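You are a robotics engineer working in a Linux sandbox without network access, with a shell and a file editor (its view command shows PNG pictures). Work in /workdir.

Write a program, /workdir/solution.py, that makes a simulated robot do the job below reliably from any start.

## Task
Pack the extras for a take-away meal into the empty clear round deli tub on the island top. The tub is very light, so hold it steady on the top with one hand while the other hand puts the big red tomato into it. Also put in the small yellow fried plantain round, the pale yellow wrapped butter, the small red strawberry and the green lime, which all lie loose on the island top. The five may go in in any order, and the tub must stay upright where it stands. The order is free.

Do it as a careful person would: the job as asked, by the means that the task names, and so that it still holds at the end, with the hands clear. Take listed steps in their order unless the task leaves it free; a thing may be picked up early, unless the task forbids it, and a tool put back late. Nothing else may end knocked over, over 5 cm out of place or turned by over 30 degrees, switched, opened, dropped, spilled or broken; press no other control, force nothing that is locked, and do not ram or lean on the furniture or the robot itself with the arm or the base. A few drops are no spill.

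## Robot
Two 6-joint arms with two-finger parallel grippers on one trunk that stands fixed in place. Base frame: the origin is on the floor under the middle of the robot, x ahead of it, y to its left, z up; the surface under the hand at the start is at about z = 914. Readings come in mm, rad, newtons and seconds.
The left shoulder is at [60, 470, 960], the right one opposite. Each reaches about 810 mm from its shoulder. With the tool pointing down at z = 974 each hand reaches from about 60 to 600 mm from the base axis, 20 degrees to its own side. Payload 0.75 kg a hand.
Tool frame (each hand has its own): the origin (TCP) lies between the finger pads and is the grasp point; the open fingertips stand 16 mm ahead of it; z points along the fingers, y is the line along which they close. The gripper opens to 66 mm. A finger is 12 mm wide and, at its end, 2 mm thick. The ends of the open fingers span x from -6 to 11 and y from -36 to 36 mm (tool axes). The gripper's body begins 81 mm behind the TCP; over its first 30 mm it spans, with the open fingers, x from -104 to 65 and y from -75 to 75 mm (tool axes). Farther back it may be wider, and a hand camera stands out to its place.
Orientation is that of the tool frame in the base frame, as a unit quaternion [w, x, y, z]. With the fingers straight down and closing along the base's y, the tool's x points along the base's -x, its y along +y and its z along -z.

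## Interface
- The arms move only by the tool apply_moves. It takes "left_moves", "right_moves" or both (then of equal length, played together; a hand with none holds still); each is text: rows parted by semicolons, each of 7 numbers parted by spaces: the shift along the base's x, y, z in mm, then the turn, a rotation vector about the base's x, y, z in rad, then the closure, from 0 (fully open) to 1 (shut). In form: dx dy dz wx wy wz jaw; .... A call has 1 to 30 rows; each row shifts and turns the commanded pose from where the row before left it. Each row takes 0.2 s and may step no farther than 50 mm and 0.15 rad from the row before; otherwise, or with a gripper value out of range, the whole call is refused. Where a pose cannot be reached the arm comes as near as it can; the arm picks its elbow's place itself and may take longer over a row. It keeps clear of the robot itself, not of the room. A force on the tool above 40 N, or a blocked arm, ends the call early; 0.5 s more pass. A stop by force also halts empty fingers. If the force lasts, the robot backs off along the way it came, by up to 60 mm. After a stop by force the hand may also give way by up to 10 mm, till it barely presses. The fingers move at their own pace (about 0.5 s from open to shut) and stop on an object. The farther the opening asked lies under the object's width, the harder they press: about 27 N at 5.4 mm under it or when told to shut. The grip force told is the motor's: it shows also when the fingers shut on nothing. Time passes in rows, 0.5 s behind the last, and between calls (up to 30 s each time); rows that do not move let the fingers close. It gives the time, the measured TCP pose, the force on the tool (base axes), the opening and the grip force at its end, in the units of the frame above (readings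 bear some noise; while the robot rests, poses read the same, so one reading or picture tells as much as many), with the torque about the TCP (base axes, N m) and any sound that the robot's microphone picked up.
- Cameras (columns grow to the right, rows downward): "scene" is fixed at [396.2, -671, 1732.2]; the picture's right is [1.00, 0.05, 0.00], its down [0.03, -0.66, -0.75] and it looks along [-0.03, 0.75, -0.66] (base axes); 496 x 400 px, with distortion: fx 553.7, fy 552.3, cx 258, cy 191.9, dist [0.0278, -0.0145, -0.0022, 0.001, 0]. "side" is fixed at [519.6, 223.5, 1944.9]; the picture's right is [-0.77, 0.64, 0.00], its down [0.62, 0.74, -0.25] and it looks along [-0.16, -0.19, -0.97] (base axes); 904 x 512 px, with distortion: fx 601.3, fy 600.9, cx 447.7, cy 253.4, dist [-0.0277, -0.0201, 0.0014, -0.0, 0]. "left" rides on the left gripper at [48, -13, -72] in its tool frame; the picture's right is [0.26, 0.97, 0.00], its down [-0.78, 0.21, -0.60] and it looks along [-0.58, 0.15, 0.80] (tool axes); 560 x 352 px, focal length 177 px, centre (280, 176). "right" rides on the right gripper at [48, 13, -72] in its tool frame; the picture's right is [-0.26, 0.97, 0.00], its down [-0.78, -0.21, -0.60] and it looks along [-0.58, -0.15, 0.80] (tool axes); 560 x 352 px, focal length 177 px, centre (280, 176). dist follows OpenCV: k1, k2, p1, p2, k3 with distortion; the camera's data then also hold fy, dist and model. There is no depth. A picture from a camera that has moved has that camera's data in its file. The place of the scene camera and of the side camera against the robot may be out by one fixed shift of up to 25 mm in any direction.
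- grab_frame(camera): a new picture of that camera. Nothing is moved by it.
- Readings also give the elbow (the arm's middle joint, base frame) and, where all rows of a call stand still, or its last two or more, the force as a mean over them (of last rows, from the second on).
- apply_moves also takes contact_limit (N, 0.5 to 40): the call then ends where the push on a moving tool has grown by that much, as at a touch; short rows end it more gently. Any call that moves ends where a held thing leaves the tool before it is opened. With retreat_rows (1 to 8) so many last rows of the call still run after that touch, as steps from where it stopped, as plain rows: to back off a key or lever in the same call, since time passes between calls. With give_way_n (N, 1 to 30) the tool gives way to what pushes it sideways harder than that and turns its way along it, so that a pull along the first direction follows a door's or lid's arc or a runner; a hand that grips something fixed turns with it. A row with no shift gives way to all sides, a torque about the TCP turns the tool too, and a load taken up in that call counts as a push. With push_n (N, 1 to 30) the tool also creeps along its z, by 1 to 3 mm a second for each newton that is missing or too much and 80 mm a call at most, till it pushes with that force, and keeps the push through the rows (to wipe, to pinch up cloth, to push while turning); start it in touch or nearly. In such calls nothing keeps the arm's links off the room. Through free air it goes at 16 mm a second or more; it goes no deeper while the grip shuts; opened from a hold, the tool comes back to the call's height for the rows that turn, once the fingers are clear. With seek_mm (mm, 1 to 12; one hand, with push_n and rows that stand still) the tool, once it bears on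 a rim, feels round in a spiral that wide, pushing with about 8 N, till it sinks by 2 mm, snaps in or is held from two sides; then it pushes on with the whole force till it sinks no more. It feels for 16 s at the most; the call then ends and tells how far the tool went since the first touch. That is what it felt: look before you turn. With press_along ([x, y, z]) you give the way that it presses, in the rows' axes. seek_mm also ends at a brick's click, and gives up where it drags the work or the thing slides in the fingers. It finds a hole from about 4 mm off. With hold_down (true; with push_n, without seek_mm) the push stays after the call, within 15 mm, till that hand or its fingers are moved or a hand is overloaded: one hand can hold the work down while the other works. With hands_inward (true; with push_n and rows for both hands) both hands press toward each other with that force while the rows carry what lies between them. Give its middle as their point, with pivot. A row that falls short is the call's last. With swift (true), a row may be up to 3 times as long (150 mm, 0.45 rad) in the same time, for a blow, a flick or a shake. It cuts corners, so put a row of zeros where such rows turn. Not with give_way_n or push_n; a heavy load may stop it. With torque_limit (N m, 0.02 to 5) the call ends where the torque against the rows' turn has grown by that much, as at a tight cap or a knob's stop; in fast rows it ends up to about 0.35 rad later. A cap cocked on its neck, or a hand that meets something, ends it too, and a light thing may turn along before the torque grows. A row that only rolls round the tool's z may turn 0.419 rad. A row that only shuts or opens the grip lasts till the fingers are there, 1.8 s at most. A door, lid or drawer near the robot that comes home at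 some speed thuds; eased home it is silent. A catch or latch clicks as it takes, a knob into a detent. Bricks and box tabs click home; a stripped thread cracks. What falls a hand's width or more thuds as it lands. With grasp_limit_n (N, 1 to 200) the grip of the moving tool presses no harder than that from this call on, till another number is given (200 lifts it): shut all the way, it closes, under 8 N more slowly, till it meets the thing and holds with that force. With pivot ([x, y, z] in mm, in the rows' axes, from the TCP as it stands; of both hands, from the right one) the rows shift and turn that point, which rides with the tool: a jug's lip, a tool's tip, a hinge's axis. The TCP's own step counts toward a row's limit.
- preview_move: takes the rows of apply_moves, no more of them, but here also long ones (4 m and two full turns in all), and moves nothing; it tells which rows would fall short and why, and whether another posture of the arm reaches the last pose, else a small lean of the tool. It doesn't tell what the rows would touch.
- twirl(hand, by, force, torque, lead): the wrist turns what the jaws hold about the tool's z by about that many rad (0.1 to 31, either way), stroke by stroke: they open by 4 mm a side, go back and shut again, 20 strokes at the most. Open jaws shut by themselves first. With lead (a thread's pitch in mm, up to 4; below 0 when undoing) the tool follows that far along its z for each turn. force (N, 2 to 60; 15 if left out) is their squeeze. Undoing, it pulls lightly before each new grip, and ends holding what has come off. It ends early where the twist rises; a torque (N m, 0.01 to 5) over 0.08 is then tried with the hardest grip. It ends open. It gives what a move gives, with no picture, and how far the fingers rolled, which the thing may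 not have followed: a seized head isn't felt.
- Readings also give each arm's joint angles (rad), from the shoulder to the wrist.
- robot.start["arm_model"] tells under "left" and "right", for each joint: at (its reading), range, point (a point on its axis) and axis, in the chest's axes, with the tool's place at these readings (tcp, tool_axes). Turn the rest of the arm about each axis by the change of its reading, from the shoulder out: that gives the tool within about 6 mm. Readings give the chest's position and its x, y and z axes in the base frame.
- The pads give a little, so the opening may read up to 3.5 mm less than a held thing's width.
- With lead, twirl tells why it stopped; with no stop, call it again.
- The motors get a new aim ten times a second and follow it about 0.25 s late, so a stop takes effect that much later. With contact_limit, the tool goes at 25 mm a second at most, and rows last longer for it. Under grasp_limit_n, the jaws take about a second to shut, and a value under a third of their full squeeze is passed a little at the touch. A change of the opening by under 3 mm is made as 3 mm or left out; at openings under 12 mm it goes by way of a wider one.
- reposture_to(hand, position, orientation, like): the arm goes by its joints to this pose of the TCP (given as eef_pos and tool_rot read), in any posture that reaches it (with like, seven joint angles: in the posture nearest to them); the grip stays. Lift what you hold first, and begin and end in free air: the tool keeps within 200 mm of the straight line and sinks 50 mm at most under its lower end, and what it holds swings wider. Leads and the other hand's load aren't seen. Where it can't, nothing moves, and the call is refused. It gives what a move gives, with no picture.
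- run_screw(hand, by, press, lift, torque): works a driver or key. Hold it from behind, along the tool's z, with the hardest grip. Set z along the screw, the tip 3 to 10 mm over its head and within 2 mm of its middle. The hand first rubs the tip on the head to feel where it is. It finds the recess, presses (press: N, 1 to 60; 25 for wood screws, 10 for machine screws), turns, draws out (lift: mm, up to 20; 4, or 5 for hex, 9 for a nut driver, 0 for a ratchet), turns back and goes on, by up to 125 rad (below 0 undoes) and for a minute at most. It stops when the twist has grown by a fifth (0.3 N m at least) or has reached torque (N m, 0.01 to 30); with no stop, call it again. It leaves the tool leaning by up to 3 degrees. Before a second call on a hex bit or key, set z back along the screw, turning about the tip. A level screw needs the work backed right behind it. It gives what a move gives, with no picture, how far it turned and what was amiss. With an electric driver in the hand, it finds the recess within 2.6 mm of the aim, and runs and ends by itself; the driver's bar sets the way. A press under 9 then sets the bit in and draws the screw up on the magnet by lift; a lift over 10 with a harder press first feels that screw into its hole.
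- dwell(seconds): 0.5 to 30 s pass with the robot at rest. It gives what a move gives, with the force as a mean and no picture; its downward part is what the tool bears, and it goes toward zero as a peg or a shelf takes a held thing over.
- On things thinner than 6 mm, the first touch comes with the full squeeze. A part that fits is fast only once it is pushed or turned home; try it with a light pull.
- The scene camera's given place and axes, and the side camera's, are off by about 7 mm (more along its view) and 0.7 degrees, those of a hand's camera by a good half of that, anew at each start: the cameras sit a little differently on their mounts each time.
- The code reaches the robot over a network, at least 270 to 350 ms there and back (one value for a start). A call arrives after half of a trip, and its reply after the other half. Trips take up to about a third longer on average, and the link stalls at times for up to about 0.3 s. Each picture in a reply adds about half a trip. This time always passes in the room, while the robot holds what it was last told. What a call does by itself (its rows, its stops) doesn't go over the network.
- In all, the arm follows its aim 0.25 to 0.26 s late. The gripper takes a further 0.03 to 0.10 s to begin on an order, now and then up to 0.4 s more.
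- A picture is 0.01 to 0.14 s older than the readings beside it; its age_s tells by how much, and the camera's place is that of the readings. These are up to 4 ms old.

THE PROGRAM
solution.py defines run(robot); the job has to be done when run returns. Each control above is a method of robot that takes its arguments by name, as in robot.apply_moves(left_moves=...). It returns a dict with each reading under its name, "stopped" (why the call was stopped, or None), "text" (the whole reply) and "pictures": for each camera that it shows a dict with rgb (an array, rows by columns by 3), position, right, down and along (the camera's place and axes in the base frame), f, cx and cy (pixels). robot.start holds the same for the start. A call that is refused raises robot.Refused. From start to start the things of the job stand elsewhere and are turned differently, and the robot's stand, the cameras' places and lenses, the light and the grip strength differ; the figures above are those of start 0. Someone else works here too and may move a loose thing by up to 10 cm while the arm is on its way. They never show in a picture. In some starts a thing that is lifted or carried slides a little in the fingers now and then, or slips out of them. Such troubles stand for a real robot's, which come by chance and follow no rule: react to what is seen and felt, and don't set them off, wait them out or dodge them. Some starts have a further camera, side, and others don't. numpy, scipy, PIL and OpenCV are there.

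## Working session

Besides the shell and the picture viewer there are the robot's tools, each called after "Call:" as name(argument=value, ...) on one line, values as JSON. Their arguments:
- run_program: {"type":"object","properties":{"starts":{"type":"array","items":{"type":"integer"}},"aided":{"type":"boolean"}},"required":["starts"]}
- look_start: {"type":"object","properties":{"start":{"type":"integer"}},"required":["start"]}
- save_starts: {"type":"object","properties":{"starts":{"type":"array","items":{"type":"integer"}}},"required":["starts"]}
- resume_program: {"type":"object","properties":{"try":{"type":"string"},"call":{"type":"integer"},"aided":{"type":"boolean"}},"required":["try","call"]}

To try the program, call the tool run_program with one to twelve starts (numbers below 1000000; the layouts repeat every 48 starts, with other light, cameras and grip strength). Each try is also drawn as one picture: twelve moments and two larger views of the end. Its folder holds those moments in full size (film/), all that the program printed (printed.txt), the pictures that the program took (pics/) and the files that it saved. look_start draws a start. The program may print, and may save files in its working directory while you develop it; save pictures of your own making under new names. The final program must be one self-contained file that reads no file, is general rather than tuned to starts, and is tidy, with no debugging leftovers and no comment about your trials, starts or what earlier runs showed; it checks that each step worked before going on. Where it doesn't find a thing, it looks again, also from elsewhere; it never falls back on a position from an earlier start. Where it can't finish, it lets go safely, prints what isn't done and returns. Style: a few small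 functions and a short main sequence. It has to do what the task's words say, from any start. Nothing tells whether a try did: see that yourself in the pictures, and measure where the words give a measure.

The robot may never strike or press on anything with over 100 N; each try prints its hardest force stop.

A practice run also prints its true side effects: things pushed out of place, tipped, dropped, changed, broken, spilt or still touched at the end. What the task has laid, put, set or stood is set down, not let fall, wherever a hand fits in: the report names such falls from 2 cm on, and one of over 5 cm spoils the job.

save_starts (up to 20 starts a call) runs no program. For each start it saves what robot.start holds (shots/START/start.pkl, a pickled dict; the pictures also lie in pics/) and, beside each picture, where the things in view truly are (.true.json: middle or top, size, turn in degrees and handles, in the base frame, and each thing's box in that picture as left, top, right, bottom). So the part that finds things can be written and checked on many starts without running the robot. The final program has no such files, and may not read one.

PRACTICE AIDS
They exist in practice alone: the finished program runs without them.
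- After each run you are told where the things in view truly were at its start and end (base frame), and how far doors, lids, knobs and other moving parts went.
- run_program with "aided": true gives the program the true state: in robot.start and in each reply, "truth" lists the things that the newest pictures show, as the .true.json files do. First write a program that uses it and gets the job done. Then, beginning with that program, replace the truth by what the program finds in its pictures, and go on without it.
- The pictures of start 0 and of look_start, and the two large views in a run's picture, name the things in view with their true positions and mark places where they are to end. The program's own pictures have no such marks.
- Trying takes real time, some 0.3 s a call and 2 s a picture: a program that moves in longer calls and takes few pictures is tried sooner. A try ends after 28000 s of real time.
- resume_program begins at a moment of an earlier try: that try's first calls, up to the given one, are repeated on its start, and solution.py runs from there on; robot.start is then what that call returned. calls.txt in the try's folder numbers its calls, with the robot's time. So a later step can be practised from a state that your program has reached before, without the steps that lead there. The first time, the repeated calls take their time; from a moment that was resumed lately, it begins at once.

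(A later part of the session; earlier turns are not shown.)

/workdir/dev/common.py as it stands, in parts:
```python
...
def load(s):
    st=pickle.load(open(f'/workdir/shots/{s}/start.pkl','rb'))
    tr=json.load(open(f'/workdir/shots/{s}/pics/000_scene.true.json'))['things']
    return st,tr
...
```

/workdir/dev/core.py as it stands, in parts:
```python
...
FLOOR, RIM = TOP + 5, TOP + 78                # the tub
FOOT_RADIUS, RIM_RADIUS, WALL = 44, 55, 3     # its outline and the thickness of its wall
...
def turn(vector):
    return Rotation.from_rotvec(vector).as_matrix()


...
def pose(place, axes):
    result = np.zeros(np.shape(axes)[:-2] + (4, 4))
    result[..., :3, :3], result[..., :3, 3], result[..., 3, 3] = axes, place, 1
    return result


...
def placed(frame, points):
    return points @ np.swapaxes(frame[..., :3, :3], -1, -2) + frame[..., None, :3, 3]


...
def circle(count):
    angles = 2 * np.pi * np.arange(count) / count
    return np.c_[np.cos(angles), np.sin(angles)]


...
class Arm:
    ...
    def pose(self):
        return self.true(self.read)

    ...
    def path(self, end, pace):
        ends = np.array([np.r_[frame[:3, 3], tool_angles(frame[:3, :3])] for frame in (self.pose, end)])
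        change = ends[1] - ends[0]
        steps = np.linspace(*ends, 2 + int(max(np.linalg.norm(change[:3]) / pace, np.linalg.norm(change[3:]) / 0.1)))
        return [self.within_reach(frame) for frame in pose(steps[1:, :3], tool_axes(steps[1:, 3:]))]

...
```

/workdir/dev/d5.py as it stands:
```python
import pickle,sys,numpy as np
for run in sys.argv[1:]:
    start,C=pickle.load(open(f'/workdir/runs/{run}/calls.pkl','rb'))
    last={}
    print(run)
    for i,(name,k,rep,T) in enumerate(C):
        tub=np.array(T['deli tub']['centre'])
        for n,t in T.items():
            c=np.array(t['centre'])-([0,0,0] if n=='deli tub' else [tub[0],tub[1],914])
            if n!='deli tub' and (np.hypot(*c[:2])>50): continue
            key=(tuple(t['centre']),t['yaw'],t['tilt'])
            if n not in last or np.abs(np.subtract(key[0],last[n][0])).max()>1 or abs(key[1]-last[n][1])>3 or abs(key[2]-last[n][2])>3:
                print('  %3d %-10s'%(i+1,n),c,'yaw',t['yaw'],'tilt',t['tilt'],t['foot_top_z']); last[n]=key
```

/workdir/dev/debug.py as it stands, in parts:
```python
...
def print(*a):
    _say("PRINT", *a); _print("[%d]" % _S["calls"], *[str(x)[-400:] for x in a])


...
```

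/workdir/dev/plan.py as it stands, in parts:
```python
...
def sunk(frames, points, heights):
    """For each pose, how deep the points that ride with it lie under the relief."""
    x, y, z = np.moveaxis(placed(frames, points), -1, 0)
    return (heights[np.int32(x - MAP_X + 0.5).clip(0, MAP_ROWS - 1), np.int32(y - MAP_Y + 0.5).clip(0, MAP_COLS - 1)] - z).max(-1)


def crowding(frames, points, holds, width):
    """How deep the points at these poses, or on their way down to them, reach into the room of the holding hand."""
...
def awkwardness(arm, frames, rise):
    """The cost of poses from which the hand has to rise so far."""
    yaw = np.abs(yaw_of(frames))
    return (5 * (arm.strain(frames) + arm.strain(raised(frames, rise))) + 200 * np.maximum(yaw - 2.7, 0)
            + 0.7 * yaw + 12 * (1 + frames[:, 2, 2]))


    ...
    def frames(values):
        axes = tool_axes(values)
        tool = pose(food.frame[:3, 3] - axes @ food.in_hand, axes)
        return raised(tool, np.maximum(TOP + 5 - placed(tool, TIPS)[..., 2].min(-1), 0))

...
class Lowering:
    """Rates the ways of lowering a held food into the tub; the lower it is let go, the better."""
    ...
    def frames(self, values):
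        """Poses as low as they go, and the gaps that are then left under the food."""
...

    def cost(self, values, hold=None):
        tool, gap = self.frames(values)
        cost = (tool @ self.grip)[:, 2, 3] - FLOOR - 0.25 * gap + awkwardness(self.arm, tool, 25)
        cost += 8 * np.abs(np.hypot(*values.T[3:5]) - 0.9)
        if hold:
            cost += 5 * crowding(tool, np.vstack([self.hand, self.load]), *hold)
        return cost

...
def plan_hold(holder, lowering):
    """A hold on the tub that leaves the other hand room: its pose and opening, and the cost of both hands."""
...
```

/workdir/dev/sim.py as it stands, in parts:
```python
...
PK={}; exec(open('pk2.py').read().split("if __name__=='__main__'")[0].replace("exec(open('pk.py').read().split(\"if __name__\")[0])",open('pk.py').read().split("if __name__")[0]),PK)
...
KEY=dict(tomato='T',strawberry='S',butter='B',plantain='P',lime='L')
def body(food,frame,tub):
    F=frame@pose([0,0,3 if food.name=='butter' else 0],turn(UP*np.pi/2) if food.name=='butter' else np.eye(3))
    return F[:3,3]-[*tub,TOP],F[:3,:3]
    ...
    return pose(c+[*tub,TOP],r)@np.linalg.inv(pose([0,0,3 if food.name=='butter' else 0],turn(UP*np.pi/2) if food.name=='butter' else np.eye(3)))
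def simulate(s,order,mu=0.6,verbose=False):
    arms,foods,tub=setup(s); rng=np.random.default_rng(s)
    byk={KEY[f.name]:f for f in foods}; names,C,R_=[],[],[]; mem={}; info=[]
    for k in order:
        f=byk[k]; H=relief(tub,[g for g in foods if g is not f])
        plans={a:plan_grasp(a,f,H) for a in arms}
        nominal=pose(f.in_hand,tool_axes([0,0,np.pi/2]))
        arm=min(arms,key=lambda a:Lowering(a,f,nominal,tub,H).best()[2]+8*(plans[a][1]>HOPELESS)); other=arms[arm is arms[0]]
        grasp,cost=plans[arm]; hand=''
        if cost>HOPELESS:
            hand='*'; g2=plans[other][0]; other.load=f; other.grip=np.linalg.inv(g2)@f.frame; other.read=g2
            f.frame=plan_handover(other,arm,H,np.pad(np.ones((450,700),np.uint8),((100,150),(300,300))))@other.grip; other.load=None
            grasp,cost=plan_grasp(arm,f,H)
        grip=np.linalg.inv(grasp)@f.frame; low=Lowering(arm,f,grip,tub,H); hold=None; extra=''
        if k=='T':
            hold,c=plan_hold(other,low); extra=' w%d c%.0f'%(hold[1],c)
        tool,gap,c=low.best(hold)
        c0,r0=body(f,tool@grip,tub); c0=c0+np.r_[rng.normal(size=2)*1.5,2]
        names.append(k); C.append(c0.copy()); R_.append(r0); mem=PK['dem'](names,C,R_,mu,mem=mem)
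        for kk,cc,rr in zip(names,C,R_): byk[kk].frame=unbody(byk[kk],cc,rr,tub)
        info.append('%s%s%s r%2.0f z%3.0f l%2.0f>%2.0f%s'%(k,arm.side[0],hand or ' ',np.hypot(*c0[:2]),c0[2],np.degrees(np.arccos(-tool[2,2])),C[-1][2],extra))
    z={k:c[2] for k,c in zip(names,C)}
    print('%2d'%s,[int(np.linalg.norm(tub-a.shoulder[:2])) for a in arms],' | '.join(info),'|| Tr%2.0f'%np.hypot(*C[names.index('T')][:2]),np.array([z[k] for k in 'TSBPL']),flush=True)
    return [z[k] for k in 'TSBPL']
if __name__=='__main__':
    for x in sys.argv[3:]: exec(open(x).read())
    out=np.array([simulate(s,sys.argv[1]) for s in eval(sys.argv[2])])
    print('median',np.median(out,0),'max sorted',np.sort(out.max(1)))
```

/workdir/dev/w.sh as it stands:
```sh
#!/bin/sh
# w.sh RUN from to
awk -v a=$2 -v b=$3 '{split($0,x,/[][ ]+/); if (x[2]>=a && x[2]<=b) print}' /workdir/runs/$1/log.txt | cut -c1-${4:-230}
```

```bash
cd /workdir/dev; cat d8.py; python3 d8.py "019*" butter; python3 d9.py "019*" | cut -c1-200; ./w.sh 019_start3 110 165
```

```text
import pickle,sys,glob,numpy as np
from scipy.spatial.transform import Rotation as R
np.set_printoptions(precision=1,suppress=True,linewidth=200)
for run in sorted(glob.glob('/workdir/runs/'+sys.argv[1])):
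    try: start,C=pickle.load(open(run+'/calls.pkl','rb'))
    except Exception as e: continue
    for i,(n,k,r,T) in enumerate(C[:-3]):
        if n!='apply_moves' or 'grasp_limit_n' not in k: continue
        side='left' if 'left_moves' in k else 'right'
        if not k[side+'_moves'].endswith('1.00000'): continue
        p=np.array(r[side+'_eef_pos'])
        name=min(T,key=lambda t:np.linalg.norm(np.array(T[t]['centre'])-p))
        if len(sys.argv)>2 and name not in sys.argv[2]: continue
        t0=T[name]; out='%s %3d %s %-6s w %.1f f %.1f c %s yaw %d tilt %d'%(run[-12:],i+1,side[0],name[:6],r[side+'_gripper_width'],r[side+'_grasp_force'],np.array(t0['centre'])-p,t0['yaw'],t0['tilt'])
        for j in (1,2,3):
            n2,k2,r2,T2=C[i+j]
            if n2!='apply_moves' or side+'_moves' not in k2: break
            out+=' | w %.1f dz %.0f tilt %d'%(r2[side+'_gripper_width'],T2[name]['centre'][2]-r2[side+'_eef_pos'][2],T2[name]['tilt'])+(' X' if r2['stopped'] else '')
        print(out)
s/019_start0  97 l butter w 46.2 f 6.9 c [0.8 2.2 2.5] yaw 83 tilt 0 | w 45.6 dz 2 tilt 0 | w 45.6 dz 2 tilt 8 | w 45.6 dz 5 tilt 33
s/019_start1 104 r butter w 44.5 f 7.0 c [ 0.2 -2.   4.4] yaw 177 tilt 0 | w 44.2 dz 4 tilt 2 | w 44.2 dz 5 tilt 2 | w 43.5 dz 2 tilt 25
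/019_start17 103 l butter w 44.7 f 7.7 c [-2.3  1.5  5.5] yaw 148 tilt 0 | w 44.2 dz 5 tilt 0 | w 44.2 dz 6 tilt 7 | w 44.2 dz 7 tilt 15
/019_start20 116 r butter w 43.5 f 9.2 c [0.8 0.3 5.3] yaw 127 tilt 0 | w 43.5 dz 5 tilt 3 | w 43.3 dz 5 tilt 3 | w 43.3 dz 1 tilt 58
s/019_start3 124 l butter w 46.7 f 7.0 c [ 6.2 -5.6  1.7] yaw -80 tilt 5 | w 46.1 dz 2 tilt 5 | w 46.1 dz 2 tilt 10 | w 25.9 dz -97 tilt 0 X
s/019_start3 157 l butter w 47.4 f 6.5 c [ 8.6 -1.2 -3.5] yaw -57 tilt 1 | w 46.7 dz -4 tilt 1 | w 24.3 dz -115 tilt 0 X | w 30.1 dz -115 tilt 0
s/019_start3 189 l butter w 46.7 f 7.5 c [ 4.5 -1.8  2.9] yaw -63 tilt 0 | w 45.8 dz 3 tilt 0 | w 45.8 dz 3 tilt 8 | w 45.8 dz -0 tilt 45
s/019_start4 124 r butter w 45.9 f 7.0 c [-4.4  6.8  5.1] yaw 57 tilt 0 | w 45.3 dz 5 tilt 3 | w 45.3 dz 4 tilt 3 | w 44.5 dz 12 tilt 43
s/019_start5 124 l butter w 49.7 f 7.8 c [-6.6 -8.5 -2.8] yaw 81 tilt 1 | w 48.9 dz -4 tilt 2 | w 48.9 dz -4 tilt 6 | w 48.9 dz -2 tilt 74
s/019_start6  96 r butter w 45.2 f 7.0 c [-3.9  1.6  2.4] yaw 8 tilt 0 | w 44.7 dz 3 tilt 1 | w 44.7 dz 3 tilt 1 | w 44.7 dz 2 tilt 38
/019_start0 calls 206 carry moves 48
/019_start1 90 MOVED butter [ 397. -216.  945.] -> [ 358. -173.  945.] hands [628.  86.] [array([ 294.,  427., 1116.]), array([ 393., -218., 1010.])]
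/019_start1 132 slid lime [-2. -5.  8.] -> [ 1. -1. 15.] w 41.1 39.8 f 5.4 z 145 -> 148 
/019_start1 calls 194 carry moves 40
019_start17 72 MOVED strawberry [469. 182. 931.] -> [463. 162. 933.] hands [68. 77.] [array([472., 212., 992.]), array([ 460.,  143., 1008.])]
019_start17 89 MOVED butter [439. -51. 945.] -> [449.  12. 945.] hands [ 87. 440.] [array([ 439.,  -49., 1007.]), array([ 288., -419., 1135.])]
019_start17 92 MOVED butter [449.  12. 945.] -> [452.  31. 945.] hands [ 60. 498.] [array([ 453.,   28., 1005.]), array([ 287., -419., 1135.])]
019_start17 calls 212 carry moves 46
019_start20 85 MOVED strawberry [595.  29. 930.] -> [562.  17. 930.] hands [272.  78.] [array([ 504.,  263., 1034.]), array([ 532.,   20., 1002.])]
019_start20 calls 225 carry moves 53
/019_start3 89 MOVED deli tub [510. 130. 953.] -> [502. 125. 958.] hands [257.  63.] [array([ 428.,  359., 1036.]), array([534.,  80., 989.])]
/019_start3 98 MOVED strawberry [517. 118. 931.] -> [526. 108. 932.] hands [74. 66.] [array([503., 149., 997.]), array([532.,  81., 992.])]
/019_start3 127 slid butter [-5.  6.  4.] -> [ 39. -28. 104.] w 46.1 25.9 f 8.4 z 130 -> 128 X
/019_start3 159 slid butter [-1.  6.  6.] -> [  8. -40. 110.] w 46.7 24.3 f 7.9 z 67 -> 146 X
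/019_start3 calls 300 carry moves 60
/019_start4 27 slid strawberry [0. 1. 7.] -> [10. -4.  6.] w 24.3 24.3 f 4.9 z 110 -> 113 
/019_start4 51 slid strawberry [-2. -8. 10.] -> [ 4.  1. 10.] w 24.1 24.1 f 4.7 z 126 -> 127 
/019_start4 90 slid tomato [ 1. -0. 11.] -> [ 7.  1. 16.] w 54.1 54.0 f 7.1 z 146 -> 136 
/019_start4 127 slid butter [-2.  8. -4.] -> [ 9. -2. -9.] w 45.3 44.5 f 8.1 z 128 -> 132 
/019_start4 154 slid lime [4. 6. 5.] -> [10.  1.  2.] w 42.1 42.1 f 5.3 z 138 -> 152 
/019_start4 calls 213 carry moves 51
/019_start5 127 slid butter [-3. -6.  8.] -> [2. 2. 2.] w 48.9 48.9 f 8.3 z 138 -> 134 
/019_start5 182 slid plantain [-2. -6.  2.] -> [ 4.  0. 11.] w 35.6 35.6 f 4.9 z 144 -> 132 
/019_start5 calls 212 carry moves 47
/019_start6 27 slid strawberry [0. 3. 4.] -> [ 1. -5.  5.] w 24.4 24.4 f 5.6 z 122 -> 128 
/019_start6 72 MOVED strawberry [495.   1. 929.] -> [488.  -7. 930.] hands [ 82. 102.] [array([ 518.,   10., 1005.]), array([569., -21., 996.])]
/019_start6 150 slid plantain [ 3.  3. 10.] -> [ 1. -4. 13.] w 34.3 34.3 f 5.6 z 130 -> 139 
/019_start6 calls 182 carry moves 36
[110 202s]    tub moved 6.4 [0. 0.] tilt (0, -129.0, [504.0, 126.0, 953.0]) ['9.8/9.8', '6.2/7.2']
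[110 202s] tub [504. 126.] err [0. 0.] tilt 0 | stra IN[16. -9. 15.]true[ 23. -19.  17.] | toma IN[-2.  9. 38.]true[-3. 12. 28.] | butt e[-3.  1. -5.] | lime e[ 3. -3.  1.] | plan e[-0. -1.  0.]
[110 202s] == pack butter
[110 202s] -- pick left butter
[114 217s]    look left jump [ 3.3 -1.  -0.2] [ 0.4 -0.5 -0.1]
[115 217s]    follow butter moved 5.6 agree 0.91 [-0.7  6.2 -2.8]
[116 220s]      moved err [ 1.1 -1.9  6.2] slack [-0.3  1.  -0.8 -1.   1.  -1. ]
[117 220s]    between 0.89
[118 222s]      moved err [-0.2  2.9 -7.1] slack [ 0.2  0.   1.  -1.  -1.   1. ]
[119 223s]      moved err [ 0.6 -0.3  4.5] slack [ 0.7  0.   1.   1.  -1.  -1. ]
[120 224s]      moved err [ 0.1 -1.1  3.8] slack [ 0.8  0.   1.   1.  -1.  -1. ]
[121 226s]      moved err [-1.5  0.2 -5.2] slack [ 0.3  0.   1.   1.  -1.  -1. ]
[122 227s]      moved err [ 0.1 -0.9  4.4] slack [-0.2  0.   1.   1.  -1.  -1. ]
[123 228s]      moved err [ 0.7  1.1 -0.7] slack [ 0.1  0.   1.  -1.  -1.   1. ]
[123 228s]    lowered left [  -4.2 -154.7   33.2] ang [ 20. -28. -91.] err [ 0.7  1.1 -0.7] [-1.1 -1.2  0.3] F 6
[124 231s]    jaw left 0.0 -> 46.7 7.0
[125 232s]      moved err [ 0.7 -0.4  4.1] slack [ 0.1  0.  -1.  -1.   1.   1. ]
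[125 232s] -- put_in left 
[127 239s] STOPPED stopped in row 16 (left hand): the held thing left the tool; the commanded pose is now the measured one ([493.8, 88.5, 1041.8], [0.7, -0.1, 1.5])
[127 239s] PRINT Setback: the butter slipped from the fingers
[127 239s] == free_hands
[128 240s]    jaw left 31.9 -> 31.7 0.1
[129 241s]      moved err [0.5 0.5 6.1] slack [-0.1  0.  -1.  -0.   1.   1. ]
[132 247s] == survey
[135 250s]    look left jump [-3.3 -1.2 -1. ] [-0.1  0.7  0.2]
[137 254s]    look left jump [2.  3.1 0.2] [ 0.  -0.1 -0.2]
[139 258s]    look left jump [-5.1 -1.9 -0.2] [0.2 0.3 0.2]
[142 264s]    look right jump [-0.8  2.7 -4.5] [-2.9 -2.1 -1.1]
[144 268s]    look right jump [ 2.2 -0.9 -0.7] [ 0.1 -0.5  0.1]
[146 271s]    look right jump [ 0.  -1.5 -0.7] [ 0.4 -0.4 -0.2]
[147 274s]    tub moved 2.0 [-1.  0.] tilt (0, -128.0, [505.0, 128.0, 953.0]) ['4.8/5.5', '9.9/9.9', '6.6/7.0', '1.8/4.5', '-0.0/4.8', '4.3/7.0', '-0.1/4.3']
[147 274s] tub [504. 128.] err [-1.  0.] tilt 0 | stra IN[16. -9. 15.]true[ 23. -19.  17.] | toma IN[-2.  9. 38.]true[-4. 11. 28.] | butt e[-3.  1. -5.] | lime e[ 3. -3.  1.] | plan e[-1. -1.  0.]
[147 274s] == pack butter
[147 274s] -- pick left butter
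[149 284s]    look left jump [ 2.4 -1.  -0.1] [ 0.1 -0.9  0.1]
[150 284s]    follow butter moved 1.4 agree 0.89 [-2.   1.9 -3.1]
[151 288s]      moved err [-0.1 -0.5 -4.4] slack [ 1.  1.  1. -1.  1.  1.]
[152 288s]    between 0.91
[153 290s]      moved err [-0.2 -0.6 -4.2] slack [ 1.  0.  1. -1. -1.  1.]
[154 291s]      moved err [-0.5 -0.8 -2.1] slack [ 0.6  0.   1.  -1.  -1.   1. ]
[155 292s]      moved err [-0.7  0.7 -1.8] slack [ 0.1  0.   1.  -1.  -1.   1. ]
[156 294s]      moved err [0.4 0.  2.4] slack [-0.5  0.   1.   0.2 -1.   1. ]
[156 294s]    lowered left [-36.2 -94.5  32. ] ang [ 19.  -3. -83.] err [0.4 0.  2.4] [-0.3 -0.   0.2] F 28
[157 296s]    jaw left 0.0 -> 47.4 6.5
[158 297s]      moved err [ 0.7 -0.2  7.1] slack [-0.5  0.  -1.   1.   1.  -1. ]
[158 297s] -- put_in left 
[159 300s] STOPPED stopped in row 3 (left hand): the held thing left the tool; the commanded pose is now the measured one ([468.5, 33.8, 1060.1], [7.2, -9.7, 6.3])
[159 300s] PRINT Setback: the butter slipped from the fingers
[159 300s] == free_hands
[160 302s]    jaw left 30.3 -> 30.1 0.0
[161 304s]      moved err [ 1.1 -0.2  3.8] slack [ 0.3  0.  -1.  -0.3  1.  -1. ]
[163 309s] == survey
```

```bash
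cd /workdir/dev; for r in 019_start0 019_start1 019_start3 019_start4 019_start5 019_start6 019_start17 019_start20; do echo $r; awk '/== pack butter/{f=1} /== pack lime/{f=0} f' ../runs/$r/log.txt | grep lowered | tail -2 | cut -c1-170; python3 d5.py $r | grep butter | awk '{a[NR]=$0} END{print a[NR]}' | cut -c1-70; done
```

```text
019_start0
[ 96 181s]    lowered left [ -67.9 -133.6   28.1] ang [ -1. -19.  86.] err [-0.8 -0.3 -2.9] [-0.3 -0.8  0. ] F 25
[106 200s]    lowered left [-11.6  14.3  85.4] ang [16.  6. -3.] err [0.6 1.9 2.1] [ 0.4  0.1 -0. ] F 21 load [-15.   16.2  89.2] true [-11.  14.  92.]
  156 butter     [-9. 22. 84.] yaw 12.0 tilt 29 [949.0, 1047.0]
019_start1
[103 183s]    lowered right [-116.2 -112.7   28.6] ang [-0.  0. -4.] err [ 0.2 -1.5 -2. ] [ 0.6 -0.7 -0.1] F 8
[113 199s]    lowered right [16.4 19.6 81.7] ang [ 17.  20. -36.] err [ 0.  -1.5  0.8] [-0.3  0.8  0.4] F 10 load [14.4 18.6 84.1] true [11. 11. 88.]
  168 butter     [15.  6. 79.] yaw 156.0 tilt 44 [945.0, 1040.0]
019_start3
[188 359s]    lowered left [ -24.4 -109.9   28.5] ang [ 13. -16.  99.] err [-0.9 -0.6  0.6] [-0.2 -0.4 -0.3] F 15
[199 379s]    lowered left [ 12.1 -23.3  82.5] ang [ 19. -33. -16.] err [-0.9  0.2 -2.7] [ 0.1  0.4 -0.2] F 15 load [ 10.2 -23.5  78.4] true [  2. -13.  79.]
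  278 butter     [ -7. -22.  67.] yaw -158.0 tilt 67 [931.0, 1031.0]
019_start4
[123 216s]    lowered right [-153.3 -284.3   28.7] ang [-0. -1. 53.] err [ 0.  -0.2  1. ] [ 0.1 -0.1 -0.2] F 7
[134 238s]    lowered right [  5.5 -19.3  80.3] ang [  22.   28. -109.] err [ 0.5 -1.  -0.6] [-0.4  0.2  0.2] F 17 load [  6.4 -19.3  80.4] true [  5. -15.  83.]
  164 butter     [ 14. -22.  73.] yaw -137.0 tilt 23 [942.0, 1031.0]
019_start5
[123 226s]    lowered left [ -43.3 -225.2   33.3] ang [  17.  -52. -102.] err [-0.2 -0.2  0.1] [-1.7 -1.5  1.7] F 23
[134 248s]    lowered left [ 10.  -17.   79.1] ang [ 24. -17.  84.] err [ 0.1 -1.3  1.4] [ 0.2  0.1 -0.1] F 15 load [ 10.7 -21.7  78.7] true [  2. -14.  75.]
  188 butter     [  2. -13.  73.] yaw -161.0 tilt 93 [941.0, 1034.0]
019_start6
[ 95 172s]    lowered right [-101.8 -157.1   28.3] ang [-0. -0.  6.] err [ 1.4 -1.   0.4] [-0.2 -0.  -0.1] F 14
[105 188s]    lowered right [-16.2   5.   80.5] ang [21. 28. 30.] err [ 0.5 -0.2  0.5] [ 0.1 -0.3 -0.2] F 27 load [-17.9   4.   78.7] true [-16.   2.  82.]
  157 butter     [-18.  16.  75.] yaw 56.0 tilt 20 [949.0, 1029.0]
019_start17
[102 184s]    lowered left [ -13.3 -159.5   28.6] ang [ 13.  -8. -32.] err [ 0.  -0.1  1.7] [-1.2 -1.1 -0.1] F 11
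[113 201s]    lowered left [  9.9 -14.6  78.8] ang [ -0.  -8. -13.] err [ 0.1 -0.5 -0.9] [-0.  -0.7 -0.3] F 23 load [ 10.9 -15.2  79.3] true [  8. -14.  85.]
  191 butter     [  4. -25.  74.] yaw -159.0 tilt 31 [945.0, 1031.0]
019_start20
[115 204s]    lowered right [-152.8 -357.2   28.7] ang [  0.  -0. -53.] err [-0.1 -0.2  0.4] [-0.  -0.5 -0.5] F 7
[126 223s]    lowered right [-22.1  14.2  86.9] ang [  30.   52. -129.] err [ 1.1 -1.3  0.1] [-0.4  0.1 -0.2] F 21 load [-21.3  12.2  88.5] true [-21.   8.  88.]
  201 butter     [-21.   2.  76.] yaw 101.0 tilt 81 [946.0, 1034.0]
```

```bash
cd /workdir/dev; mkdir -p old3; cp core.py find.py plan.py job.py old3/
python3 - <<'EOF'
s=open('sim.py').read()
s=s.replace("[0,0,3 if food.name=='butter' else 0]","[0,0,-3 if food.name=='butter' else 0]")
s=s.replace("""c0=c0+np.r_[rng.normal(size=2)*1.5,2]
""","""c0=c0+np.r_[rng.normal(size=2)*2,0]
        r0=turn(rng.normal(size=3)*0.06)@r0
        for _ in range(30):
            W=PK['SH'][k]@r0.T+c0; rr=np.hypot(*W.T[:2]); d=np.where(W[:,2]<78,rr-PK['rad'](W[:,2]),-9); j=d.argmax()
            if d[j]<0.2: break
            c0[:2]-=W[j,:2]/rr[j]*0.5
        PK['HI']={kk:(PK['SH'][kk]@q.T@PK['D'].T).max(0)+PK['D']@c for kk,c,q in zip(names,C,R_)}
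        c0[2]=max(c0[2],min(PK['rest'](k,r0,c0[:2],names,C,R_),c0[2]+12))
        if k=='B': extra=' roll%3.0f pitch%3.0f'%(np.degrees(np.arcsin(r0[2,1]*-np.sign(r0[:2,1]@c0[:2]))),np.degrees(np.arcsin(abs(r0[2,0]))))
""")
s=s.replace("z={k:c[2] for k,c in zip(names,C)}","z={k:(c+r@[0,0,6*(k=='B')])[2] for k,c,r in zip(names,C,R_)}")
s=s.replace("'|| Tr%2.0f'%np.hypot(*C[names.index('T')][:2])","'|| Br%2.0f'%np.hypot(*C[names.index('B')][:2])")
s=s.replace("""    print('median',np.median(out,0),'max sorted',np.sort(out.max(1)))""","""    print('median',np.median(out,0),'mean max %.1f'%out.max(1).mean(),'max sorted',np.sort(out.max(1)))""")
s=s.replace("hold,c=plan_hold(other,low); extra=' w%d c%.0f'%(hold[1],c)","hold=None")
s=s.replace("low=Lowering(arm,f,grip,tub,H)","low=LOWERING(arm,f,grip,tub,H,order,byk)").replace("Lowering(a,f,nominal,tub,H)","LOWERING(a,f,nominal,tub,H,order,byk)")
s=s.replace("def simulate(","def LOWERING(a,f,g,tub,H,order,byk): return Lowering(a,f,g,tub,H)\ndef simulate(")
open('sim.py','w').write(s)
EOF
cat > va.py <<'EOF'
FLAT=dict(strawberry=.6,tomato=.15,butter=.6,lime=0,plantain=1)
def skin(food, frame):
    up = np.linspace(-1, 1, 160)
    around = 2.4 * np.arange(160)
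    z = np.clip(up + FLAT[food.name] * (up - 0.65), -1, 1.2)
    return placed(frame, np.c_[np.c_[np.cos(around), np.sin(around)] * np.sqrt(1 - up ** 2)[:, None], z] * food.half)
EOF
(python3 sim.py STBLP "range(0,24)" > /tmp/s1.txt & python3 sim.py STBLP "range(0,24)" va.py > /tmp/s2.txt; wait); cut -c14-16,40-200 /tmp/s1.txt | head -12; tail -1 /tmp/s1.txt;  cut -c14-16,40-200 /tmp/s2.txt | head -12; tail -1 /tmp/s2.txt
```

```text
 Sl r15 z 55 l18>32 | Bl  r18 z 78 l27>77 roll-27 pitch  7 | Ll* r30 z 81 l14>78 | Pl  r36 z102 l32>86 || Br19 [32. 18. 81. 86. 78.]
 Sr r17 z 56 l20>32 | Br  r20 z 84 l24>72 roll-22 pitch  1 | Lr  r27 z 80 l16>77 | Pr  r30 z 85 l12>69 || Br27 [32. 18. 76. 69. 77.]
 Sl r15 z 54 l14>32 | Bl  r18 z 79 l27>77 roll-29 pitch 18 | Lr  r31 z 84 l41>79 | Pl  r34 z107 l23>88 || Br19 [32. 18. 82. 88. 79.]
 Sl r18 z 56 l21>32 | Bl  r20 z 81 l31>77 roll-19 pitch 26 | Ll* r29 z 79 l11>73 | Pl  r32 z 73 l 7>71 || Br21 [32. 18. 81. 71. 73.]
 Sl r18 z 56 l23>33 | Br  r13 z 80 l35>69 roll -4 pitch 36 | Ll* r23 z 87 l11>67 | Pl  r29 z 88 l15>79 || Br26 [33. 18. 73. 79. 66.]
 Sl r20 z 57 l23>33 | Bl  r19 z 79 l27>76 roll-49 pitch 36 | Ll* r31 z 95 l38>88 | Pl  r35 z103 l26>91 || Br19 [33. 18. 78. 91. 88.]
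 Sr r19 z 67 l40>34 | Br  r20 z 82 l43>75 roll-23 pitch 32 | Lr  r28 z 98 l40>89 | Pr  r36 z100 l37>88 || Br18 [33. 16. 78. 88. 89.]
 Sr r18 z 66 l38>33 | Br  r19 z 87 l40>76 roll-27 pitch 30 | Lr  r32 z 94 l41>85 | Pr  r32 z110 l42>94 || Br19 [33. 18. 78. 94. 85.]
 Sl r21 z 63 l34>38 | Br  r17 z 80 l42>70 roll -0 pitch 37 | Ll* r26 z 76 l24>69 | Pl  r29 z 93 l33>79 || Br27 [36. 16. 74. 79. 69.]
 Sl r18 z 58 l24>32 | Br  r17 z 91 l54>73 roll  0 pitch 47 | Ll* r25 z 87 l18>75 | Pl  r32 z 94 l18>82 || Br24 [32. 18. 77. 82. 75.]
 Sl r16 z 56 l18>46 | Bl  r20 z 92 l27>79 roll-10 pitch 69 | Ll* r31 z100 l 9>89 | Pl  r32 z108 l23>92 || Br20 [44. 19. 83. 92. 89.]
 Sr r18 z 62 l32>49 | Br  r22 z 97 l33>81 roll -9 pitch 32 | Lr  r33 z 99 l39>89 | Pr  r29 z 93 l28>89 || Br25 [48. 16. 82. 89. 88.]
median [32. 18. 77. 79. 76.] mean max 82.6 max sorted [71. 72. 75. 76. 76. 77. 77. 78. 78. 79. 79. 81. 82. 86. 88. 88. 88. 89. 89. 89. 91. 91. 92. 94.]
 Sl r15 z 56 l18>32 | Bl  r17 z 81 l35>69 roll-11 pitch 56 | Ll* r29 z 84 l25>74 | Pl  r32 z 74 l13>70 || Br24 [32. 18. 68. 70. 74.]
 Sr r17 z 57 l20>32 | Br  r18 z 84 l19>77 roll  7 pitch 15 | Lr  r27 z 76 l16>73 | Pr  r33 z 94 l28>90 || Br26 [32. 18. 82. 90. 73.]
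 Sl r15 z 55 l17>33 | Bl  r18 z 81 l12>74 roll 14 pitch 21 | Lr  r31 z 96 l35>85 | Pl  r32 z109 l24>98 || Br19 [33. 18. 79. 98. 85.]
 Sl r17 z 56 l20>32 | Bl  r19 z 81 l18>75 roll 14 pitch 14 | Ll* r27 z 84 l19>74 | Pl  r35 z102 l26>82 || Br25 [32. 18. 80. 82. 74.]
 Sl r15 z 56 l18>33 | Br  r14 z 82 l39>72 roll -5 pitch 38 | Ll* r23 z 88 l14>75 | Pl  r31 z 85 l14>79 || Br24 [32. 18. 74. 79. 75.]
 Sl r18 z 57 l20>33 | Bl  r20 z 80 l25>77 roll 17 pitch 27 | Lr  r31 z 89 l44>64 | Pl  r28 z 87 l10>78 || Br28 [33. 18. 80. 78. 61.]
 Sr r18 z 67 l40>34 | Br  r18 z 81 l42>70 roll-19 pitch 34 | Lr  r27 z 82 l41>78 | Pl  r28 z 98 l42>72 || Br21 [33. 16. 73. 72. 77.]
 Sr r16 z 65 l36>33 | Br  r20 z 83 l39>77 roll-21 pitch 34 | Lr  r29 z 96 l44>75 | Pl  r29 z 88 l49>73 || Br27 [33. 18. 72. 73. 75.]
 Sl r19 z 63 l33>51 | Br  r25 z 90 l51>89 roll-11 pitch 45 | Lr  r31 z 88 l46>84 | Pl  r30 z 99 l33>91 || Br27 [50. 16. 93. 91. 83.]
 Sl r16 z 57 l23>32 | Br  r21 z 89 l56>83 roll -3 pitch 49 | Ll* r24 z 85 l18>75 | Pl  r34 z 80 l25>72 || Br28 [32. 18. 78. 72. 75.]
 Sl r16 z 56 l21>44 | Bl  r17 z 87 l17>77 roll -2 pitch 50 | Ll* r27 z 87 l23>76 | Pl  r34 z 91 l19>75 || Br27 [39. 17. 78. 75. 75.]
 Sr r19 z 62 l32>49 | Br  r17 z 90 l41>86 roll  4 pitch 40 | Lr  r32 z 99 l34>84 | Pr  r33 z103 l32>85 || Br25 [48. 16. 89. 85. 81.]
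median [32. 18. 78. 78. 75.] mean max 82.3 max sorted [74. 75. 75. 77. 77. 77. 78. 78. 79. 79. 79. 80. 81. 81. 82. 82. 83. 85. 89. 89. 90. 93. 94. 98.]
```

```bash
cd /workdir/dev; python3 - <<'EOF'
s=open('sim.py').read()
s=s.replace("def LOWERING(","""import pickle,hashlib
_pg=plan_grasp
def plan_grasp(arm,food,H,like=None):
    key='/tmp/gc/'+hashlib.md5(repr((arm.side,food.name,food.frame.round(1).tolist(),food.in_hand.tolist(),GV)).encode()).hexdigest()
    if os.path.exists(key):
        try: return pickle.load(open(key,'rb'))
        except Exception: pass
    r=_pg(arm,food,H); os.makedirs('/tmp/gc',exist_ok=True); pickle.dump(r,open(key,'wb')); return r
GV=0
def LOWERING(""")
s=s.replace("for x in sys.argv[3:]: exec(open(x).read())","for x in sys.argv[3:]: exec(open(x).read() if x.endswith('.py') else x)")
s=s.replace("info.append('%s%s%s r%2.0f z%3.0f l%2.0f>%2.0f%s'%(k,arm.side[0],hand or ' ',np.hypot(*c0[:2]),","info.append('%s%s%s b%4.0f r%2.0f z%3.0f l%2.0f>%2.0f%s'%(k,arm.side[0],hand or ' ',np.degrees(np.angle(complex(*c0[:2])/complex(*(tub-min(arms,key=lambda a:np.linalg.norm(tub-a.shoulder[:2])).shoulder[:2])))),np.hypot(*c0[:2]),")
open('sim.py','w').write(s)
EOF
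cat > vb.py <<'EOF'
exec(open('va.py').read())
W=dict(gap=.75,out=8,roll=0,side=0,look=0,cos=-.2,rr=0)
SH_=[np.array([60,470.]),np.array([60,-470.])]
def LOWERING(a,f,g,tub,H,order,byk):
    low=Lowering(a,f,g,tub,H); i=order.index(KEY[f.name]); low.next=byk[order[i+1]] if i<4 else None
    if low.next is not None:
        n=low.next; low.ring=tub+circle(24)*(RIM_RADIUS-4-n.half[0])
        low.ringz=sunk(pose(np.c_[low.ring,np.zeros(24)],np.tile(np.eye(3),(24,1,1))),skin(n,np.eye(4)),H)
    return low
def _cost(self, values, hold=None):
    tool, gap = self.frames(values); F=tool@self.grip; name=self.food.name
    off=F[:,:2,3]-self.tub; r=np.linalg.norm(off,axis=1); u=off/r[:,None]
    z=F[:,2,3]-gap
    cost = z - FLOOR + W['gap']*gap + 2*np.maximum(gap-38,0) + awkwardness(self.arm, tool, 25)
    cost += W['out'] * np.abs(np.hypot(*values.T[3:5]) - 0.9) - W['rr']*r
    if name=='butter': cost+=W['roll']*np.maximum(-(F[:,:2,2]*u).sum(1),0)
    if name=='strawberry':
        a=self.tub-min(SH_,key=lambda s:np.linalg.norm(self.tub-s)); a/=np.linalg.norm(a)
        cost+=W['side']*np.maximum(u@a-W['cos'],0)
    if name=='lime' and W['look'] and self.next is not None:
        d=np.linalg.norm(F[:,None,:2,3]-self.ring,axis=2); R=self.food.half.mean()+self.next.half[0]
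        zz=np.maximum(self.ringz,np.where(d<R,z[:,None]+np.sqrt(np.abs(R*R-d*d)),0)).min(1)
        cost+=W['look']*(zz-FLOOR)
    if hold: cost += 5 * crowding(tool, np.vstack([self.hand, self.load]), *hold)
    return cost
Lowering.cost=_cost
EOF
cat > sv.sh <<'EOF'
#!/bin/sh
# sv.sh variant.py "code1" "code2" ... : two at a time
v=$1; shift; i=0
for c in "$@"; do i=$((i+1)); (python3 sim.py ${ORDER:-STBLP} "${STARTS:-range(0,24)}" $v "$c" > /tmp/v$i.txt 2>&1; echo "$c: $(tail -1 /tmp/v$i.txt)") & [ $((i%2)) = 0 ] && wait; done; wait
EOF
chmod +x sv.sh; ./sv.sh vb.py "W.update(side=40,roll=30)" "W.update(side=40,roll=30,gap=.4,rr=.5)"  "W.update(side=40,roll=30,gap=.4,rr=.5,look=1)" "W.update(roll=30,gap=.4,rr=.5,look=1)"; cut -c4-230 /tmp/v3.txt
```

```text
W.update(side=40,roll=30): median [31. 18. 77. 82. 77.] mean max 83.6 max sorted [74. 75. 76. 77. 78. 79. 80. 80. 81. 82. 82. 83. 83. 84. 84. 88. 88. 88. 88. 90. 91. 91. 91. 94.]
W.update(side=40,roll=30,gap=.4,rr=.5): median [29. 18. 73. 76. 73.] mean max 80.6 max sorted [71. 72. 73. 75. 75. 75. 75. 76. 76. 77. 77. 78. 79. 81. 81. 82. 86. 86. 87. 88. 88. 91. 92. 93.]
W.update(side=40,roll=30,gap=.4,rr=.5,look=1): median [30. 18. 73. 76. 72.] mean max 80.0 max sorted [72. 72. 72. 72. 73. 75. 75. 76. 76. 76. 77. 77. 81. 81. 82. 83. 83. 84. 85. 87. 88. 88. 92. 94.]
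W.update(roll=30,gap=.4,rr=.5,look=1): median [29. 18. 75. 77. 72.] mean max 81.5 max sorted [71. 77. 77. 78. 78. 78. 79. 79. 79. 79. 80. 80. 81. 81. 81. 82. 83. 83. 84. 85. 86. 91. 92. 92.]
[556, 793] Sl  b-102 r26 z 46 l15>16 | Tl  b  72 r19 z 60 l27>30 | Bl  b-133 r17 z 73 l16>67 roll -8 pitch 34 | Ll* b 144 r28 z 78 l16>67 | Pl  b  47 r28 z 83 l18>68 || Br25 [29. 17. 72. 68. 66.]
[675, 577] Sr  b -98 r23 z 55 l16>18 | Tr  b  35 r14 z 59 l22>29 | Br  b-133 r24 z 97 l28>68 roll 25 pitch  1 | Lr  b  -2 r28 z 82 l30>73 | Pr  b 118 r33 z 88 l27>76 || Br25 [29. 18. 73. 76. 73.]
[553, 664] Sl* b-100 r26 z 50 l15>18 | Tl  b  38 r17 z 55 l17>30 | Bl  b-159 r20 z 84 l43>75 roll-14 pitch 59 | Lr  b -30 r28 z 97 l57>72 | Pl  b  92 r34 z 87 l18>65 || Br24 [29. 18. 71. 65. 72.]
[563, 750] Sl* b  92 r25 z 56 l16>18 | Tl  b -51 r19 z 56 l20>31 | Bl  b 171 r16 z 76 l 9>70 roll 16 pitch 44 | Lr  b -63 r31 z101 l61>78 | Pl  b   9 r32 z 94 l26>87 || Br22 [30. 18. 70. 87. 72.]
[571, 657] Sl* b-103 r26 z 54 l15>18 | Tl  b  25 r15 z 56 l19>30 | Br  b-149 r23 z 85 l53>69 roll-13 pitch 51 | Lr  b  99 r29 z 92 l47>72 | Pr  b  -9 r32 z 92 l38>66 || Br22 [30. 18. 67. 66. 72.]
[579, 700] Sl* b-100 r29 z 58 l19>16 | Tl  b  27 r18 z 58 l22>32 | Bl  b-127 r26 z 83 l36>77 roll 11 pitch 79 | Ll* b -19 r27 z 88 l32>76 | Pl  b 125 r33 z 84 l16>70 || Br27 [32. 17. 73. 70. 76.]
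[654, 658] Sr  b 103 r30 z 59 l43>16 | Tl  b   1 r17 z 68 l40>31 | Br  b-159 r22 z 85 l48>72 roll-11 pitch 44 | Lr  b  45 r33 z 88 l49>84 | Pr  b -51 r34 z 92 l34>67 || Br20 [31. 16. 76. 67. 84.]
[689, 639] Sr  b-122 r29 z 70 l33>20 | Tr  b  41 r15 z 68 l35>30 | Br  b-170 r23 z 98 l33>66 roll 34 pitch  8 | Lr  b -30 r29 z 80 l44>73 | Pl  b  76 r32 z 84 l40>77 || Br23 [29. 20. 71. 77. 73.]
[629, 683] Sr  b 108 r27 z 70 l54>16 | Tl  b -19 r18 z 63 l33>32 | Br  b 180 r22 z 85 l50>69 roll-17 pitch 40 | Lr  b -38 r30 z 86 l48>72 | Pl  b  82 r31 z 97 l32>72 || Br23 [30. 17. 67. 72. 72.]
[592, 721] Sl* b-100 r26 z 59 l25>20 | Tl  b  32 r14 z 60 l23>30 | Br  b-152 r24 z 88 l60>67 roll-16 pitch 52 | Ll* b  90 r28 z 92 l31>74 | Pl  b   1 r32 z 89 l30>82 || Br21 [29. 20. 66. 82. 74.]
[547, 722] Sl  b-104 r29 z 43 l18>16 | Tl  b  56 r18 z 58 l17>31 | Bl  b-136 r20 z 86 l41>67 roll-32 pitch 57 | Ll* b -18 r28 z 83 l24>89 | Pl  b  84 r29 z 99 l18>86 || Br21 [30. 17. 64. 86. 88.]
[660, 619] Sr  b 103 r17 z 58 l25>18 | Tr  b -39 r17 z 65 l33>29 | Bl  b 179 r21 z 81 l39>76 roll 10 pitch 33 | Lr  b  -8 r28 z 71 l37>69 | Pr  b -87 r34 z101 l49>83 || Br28 [29. 18. 81. 83. 69.]
[562, 722] Sl* b-105 r26 z 52 l21>18 | Tl  b  20 r13 z 56 l16>29 | Bl  b-158 r23 z 86 l31>69 roll-17 pitch 64 | Lr  b -23 r31 z104 l54>84 | Pl  b -46 r34 z104 l28>92 || Br19 [29. 18. 69. 92. 83.]
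[675, 614] Sr  b-104 r35 z 65 l28>17 | Tl  b  68 r22 z 78 l42>33 | Br  b-156 r23 z 87 l53>70 roll-11 pitch 50 | Lr  b  -8 r30 z 93 l42>81 | Pr  b  82 r33 z 91 l34>71 || Br20 [33. 16. 72. 71. 81.]
[578, 697] Sl* b -97 r25 z 55 l21>19 | Tl  b  37 r17 z 57 l21>30 | Bl  b -98 r22 z 81 l29>74 roll -6 pitch 60 | Ll* b  -3 r30 z 74 l25>73 | Pl  b  89 r34 z 83 l32>65 || Br22 [30. 19. 73. 65. 73.]
[534, 717] Sl* b 105 r26 z 40 l23>18 | Tl  b -60 r18 z 56 l15>30 | Bl  b 119 r16 z 73 l 7>71 roll -4 pitch 45 | Lr  b -77 r29 z107 l53>94 | Pl  b-126 r37 z 94 l22>91 || Br17 [30. 18. 75. 91. 94.]
[585, 690] Sl* b 107 r26 z 58 l22>18 | Tl  b -20 r13 z 56 l21>30 | Bl  b-170 r20 z 88 l50>70 roll-20 pitch 66 | Lr  b  49 r31 z 92 l55>67 | Pr  b -59 r32 z 93 l39>85 || Br22 [30. 18. 67. 85. 67.]
[491, 775] Sl  b-149 r25 z 33 l20>16 | Tl  b  32 r17 z 57 l20>32 | Bl  b-142 r18 z 79 l 4>71 roll  8 pitch 26 | Ll* b -28 r25 z 85 l 7>76 | Pl  b  87 r34 z 98 l18>81 || Br24 [32. 16. 76. 81. 76.]
[553, 704] Sl* b 101 r25 z 50 l19>18 | Tl  b -41 r16 z 55 l17>29 | Br  b-170 r24 z 85 l52>73 roll-12 pitch 51 | Ll* b  57 r29 z 92 l18>66 | Pl  b -51 r30 z 75 l16>66 || Br24 [29. 18. 76. 66. 66.]
[524, 712] Sl* b 105 r30 z 39 l22>18 | Tl  b -27 r13 z 55 l17>30 | Bl  b 157 r16 z 72 l16>70 roll -4 pitch 27 | Ll  b -62 r33 z 97 l18>72 | Pl  b   0 r31 z 97 l28>83 || Br22 [30. 18. 74. 83. 72.]
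[682, 725] Sr  b-136 r34 z 80 l49>21 | Tl  b  21 r14 z 73 l48>32 | Br  b-166 r24 z 86 l58>71 roll -5 pitch 58 | Lr  b -48 r28 z 96 l54>71 | Pl  b  75 r31 z103 l49>70 || Br24 [31. 20. 75. 70. 71.]
[489, 772] Sl  b-143 r28 z 37 l22>17 | Tl  b  37 r15 z 57 l17>29 | Bl  b-135 r15 z 75 l11>73 roll  6 pitch 36 | Ll  b -25 r28 z 93 l 6>69 | Pl  b  76 r32 z 88 l 7>77 || Br24 [29. 16. 75. 77. 69.]
[485, 716] Sl* b 111 r25 z 38 l22>18 | Tl  b-109 r17 z 56 l13>30 | Bl  b 105 r28 z 98 l27>69 roll 21 pitch 10 | Ll* b -35 r29 z 68 l21>68 | Pl  b-121 r31 z 74 l 9>68 || Br25 [29. 18. 75. 68. 67.]
[640, 629] Sl* b-108 r27 z 53 l37>17 | Tl  b -70 r13 z 67 l36>47 | Br  b 146 r23 z 89 l49>86 roll-15 pitch 45 | Lr  b -97 r32 z 92 l31>85 | Pl  b  36 r33 z101 l28>83 || Br28 [46. 16. 88. 83. 84.]
ian [30. 18. 73. 76. 72.] mean max 80.0 max sorted [72. 72. 72. 72. 73. 75. 75. 76. 76. 76. 77. 77. 81. 81. 82. 83. 83. 84. 85. 87. 88. 88. 92. 94.]
```

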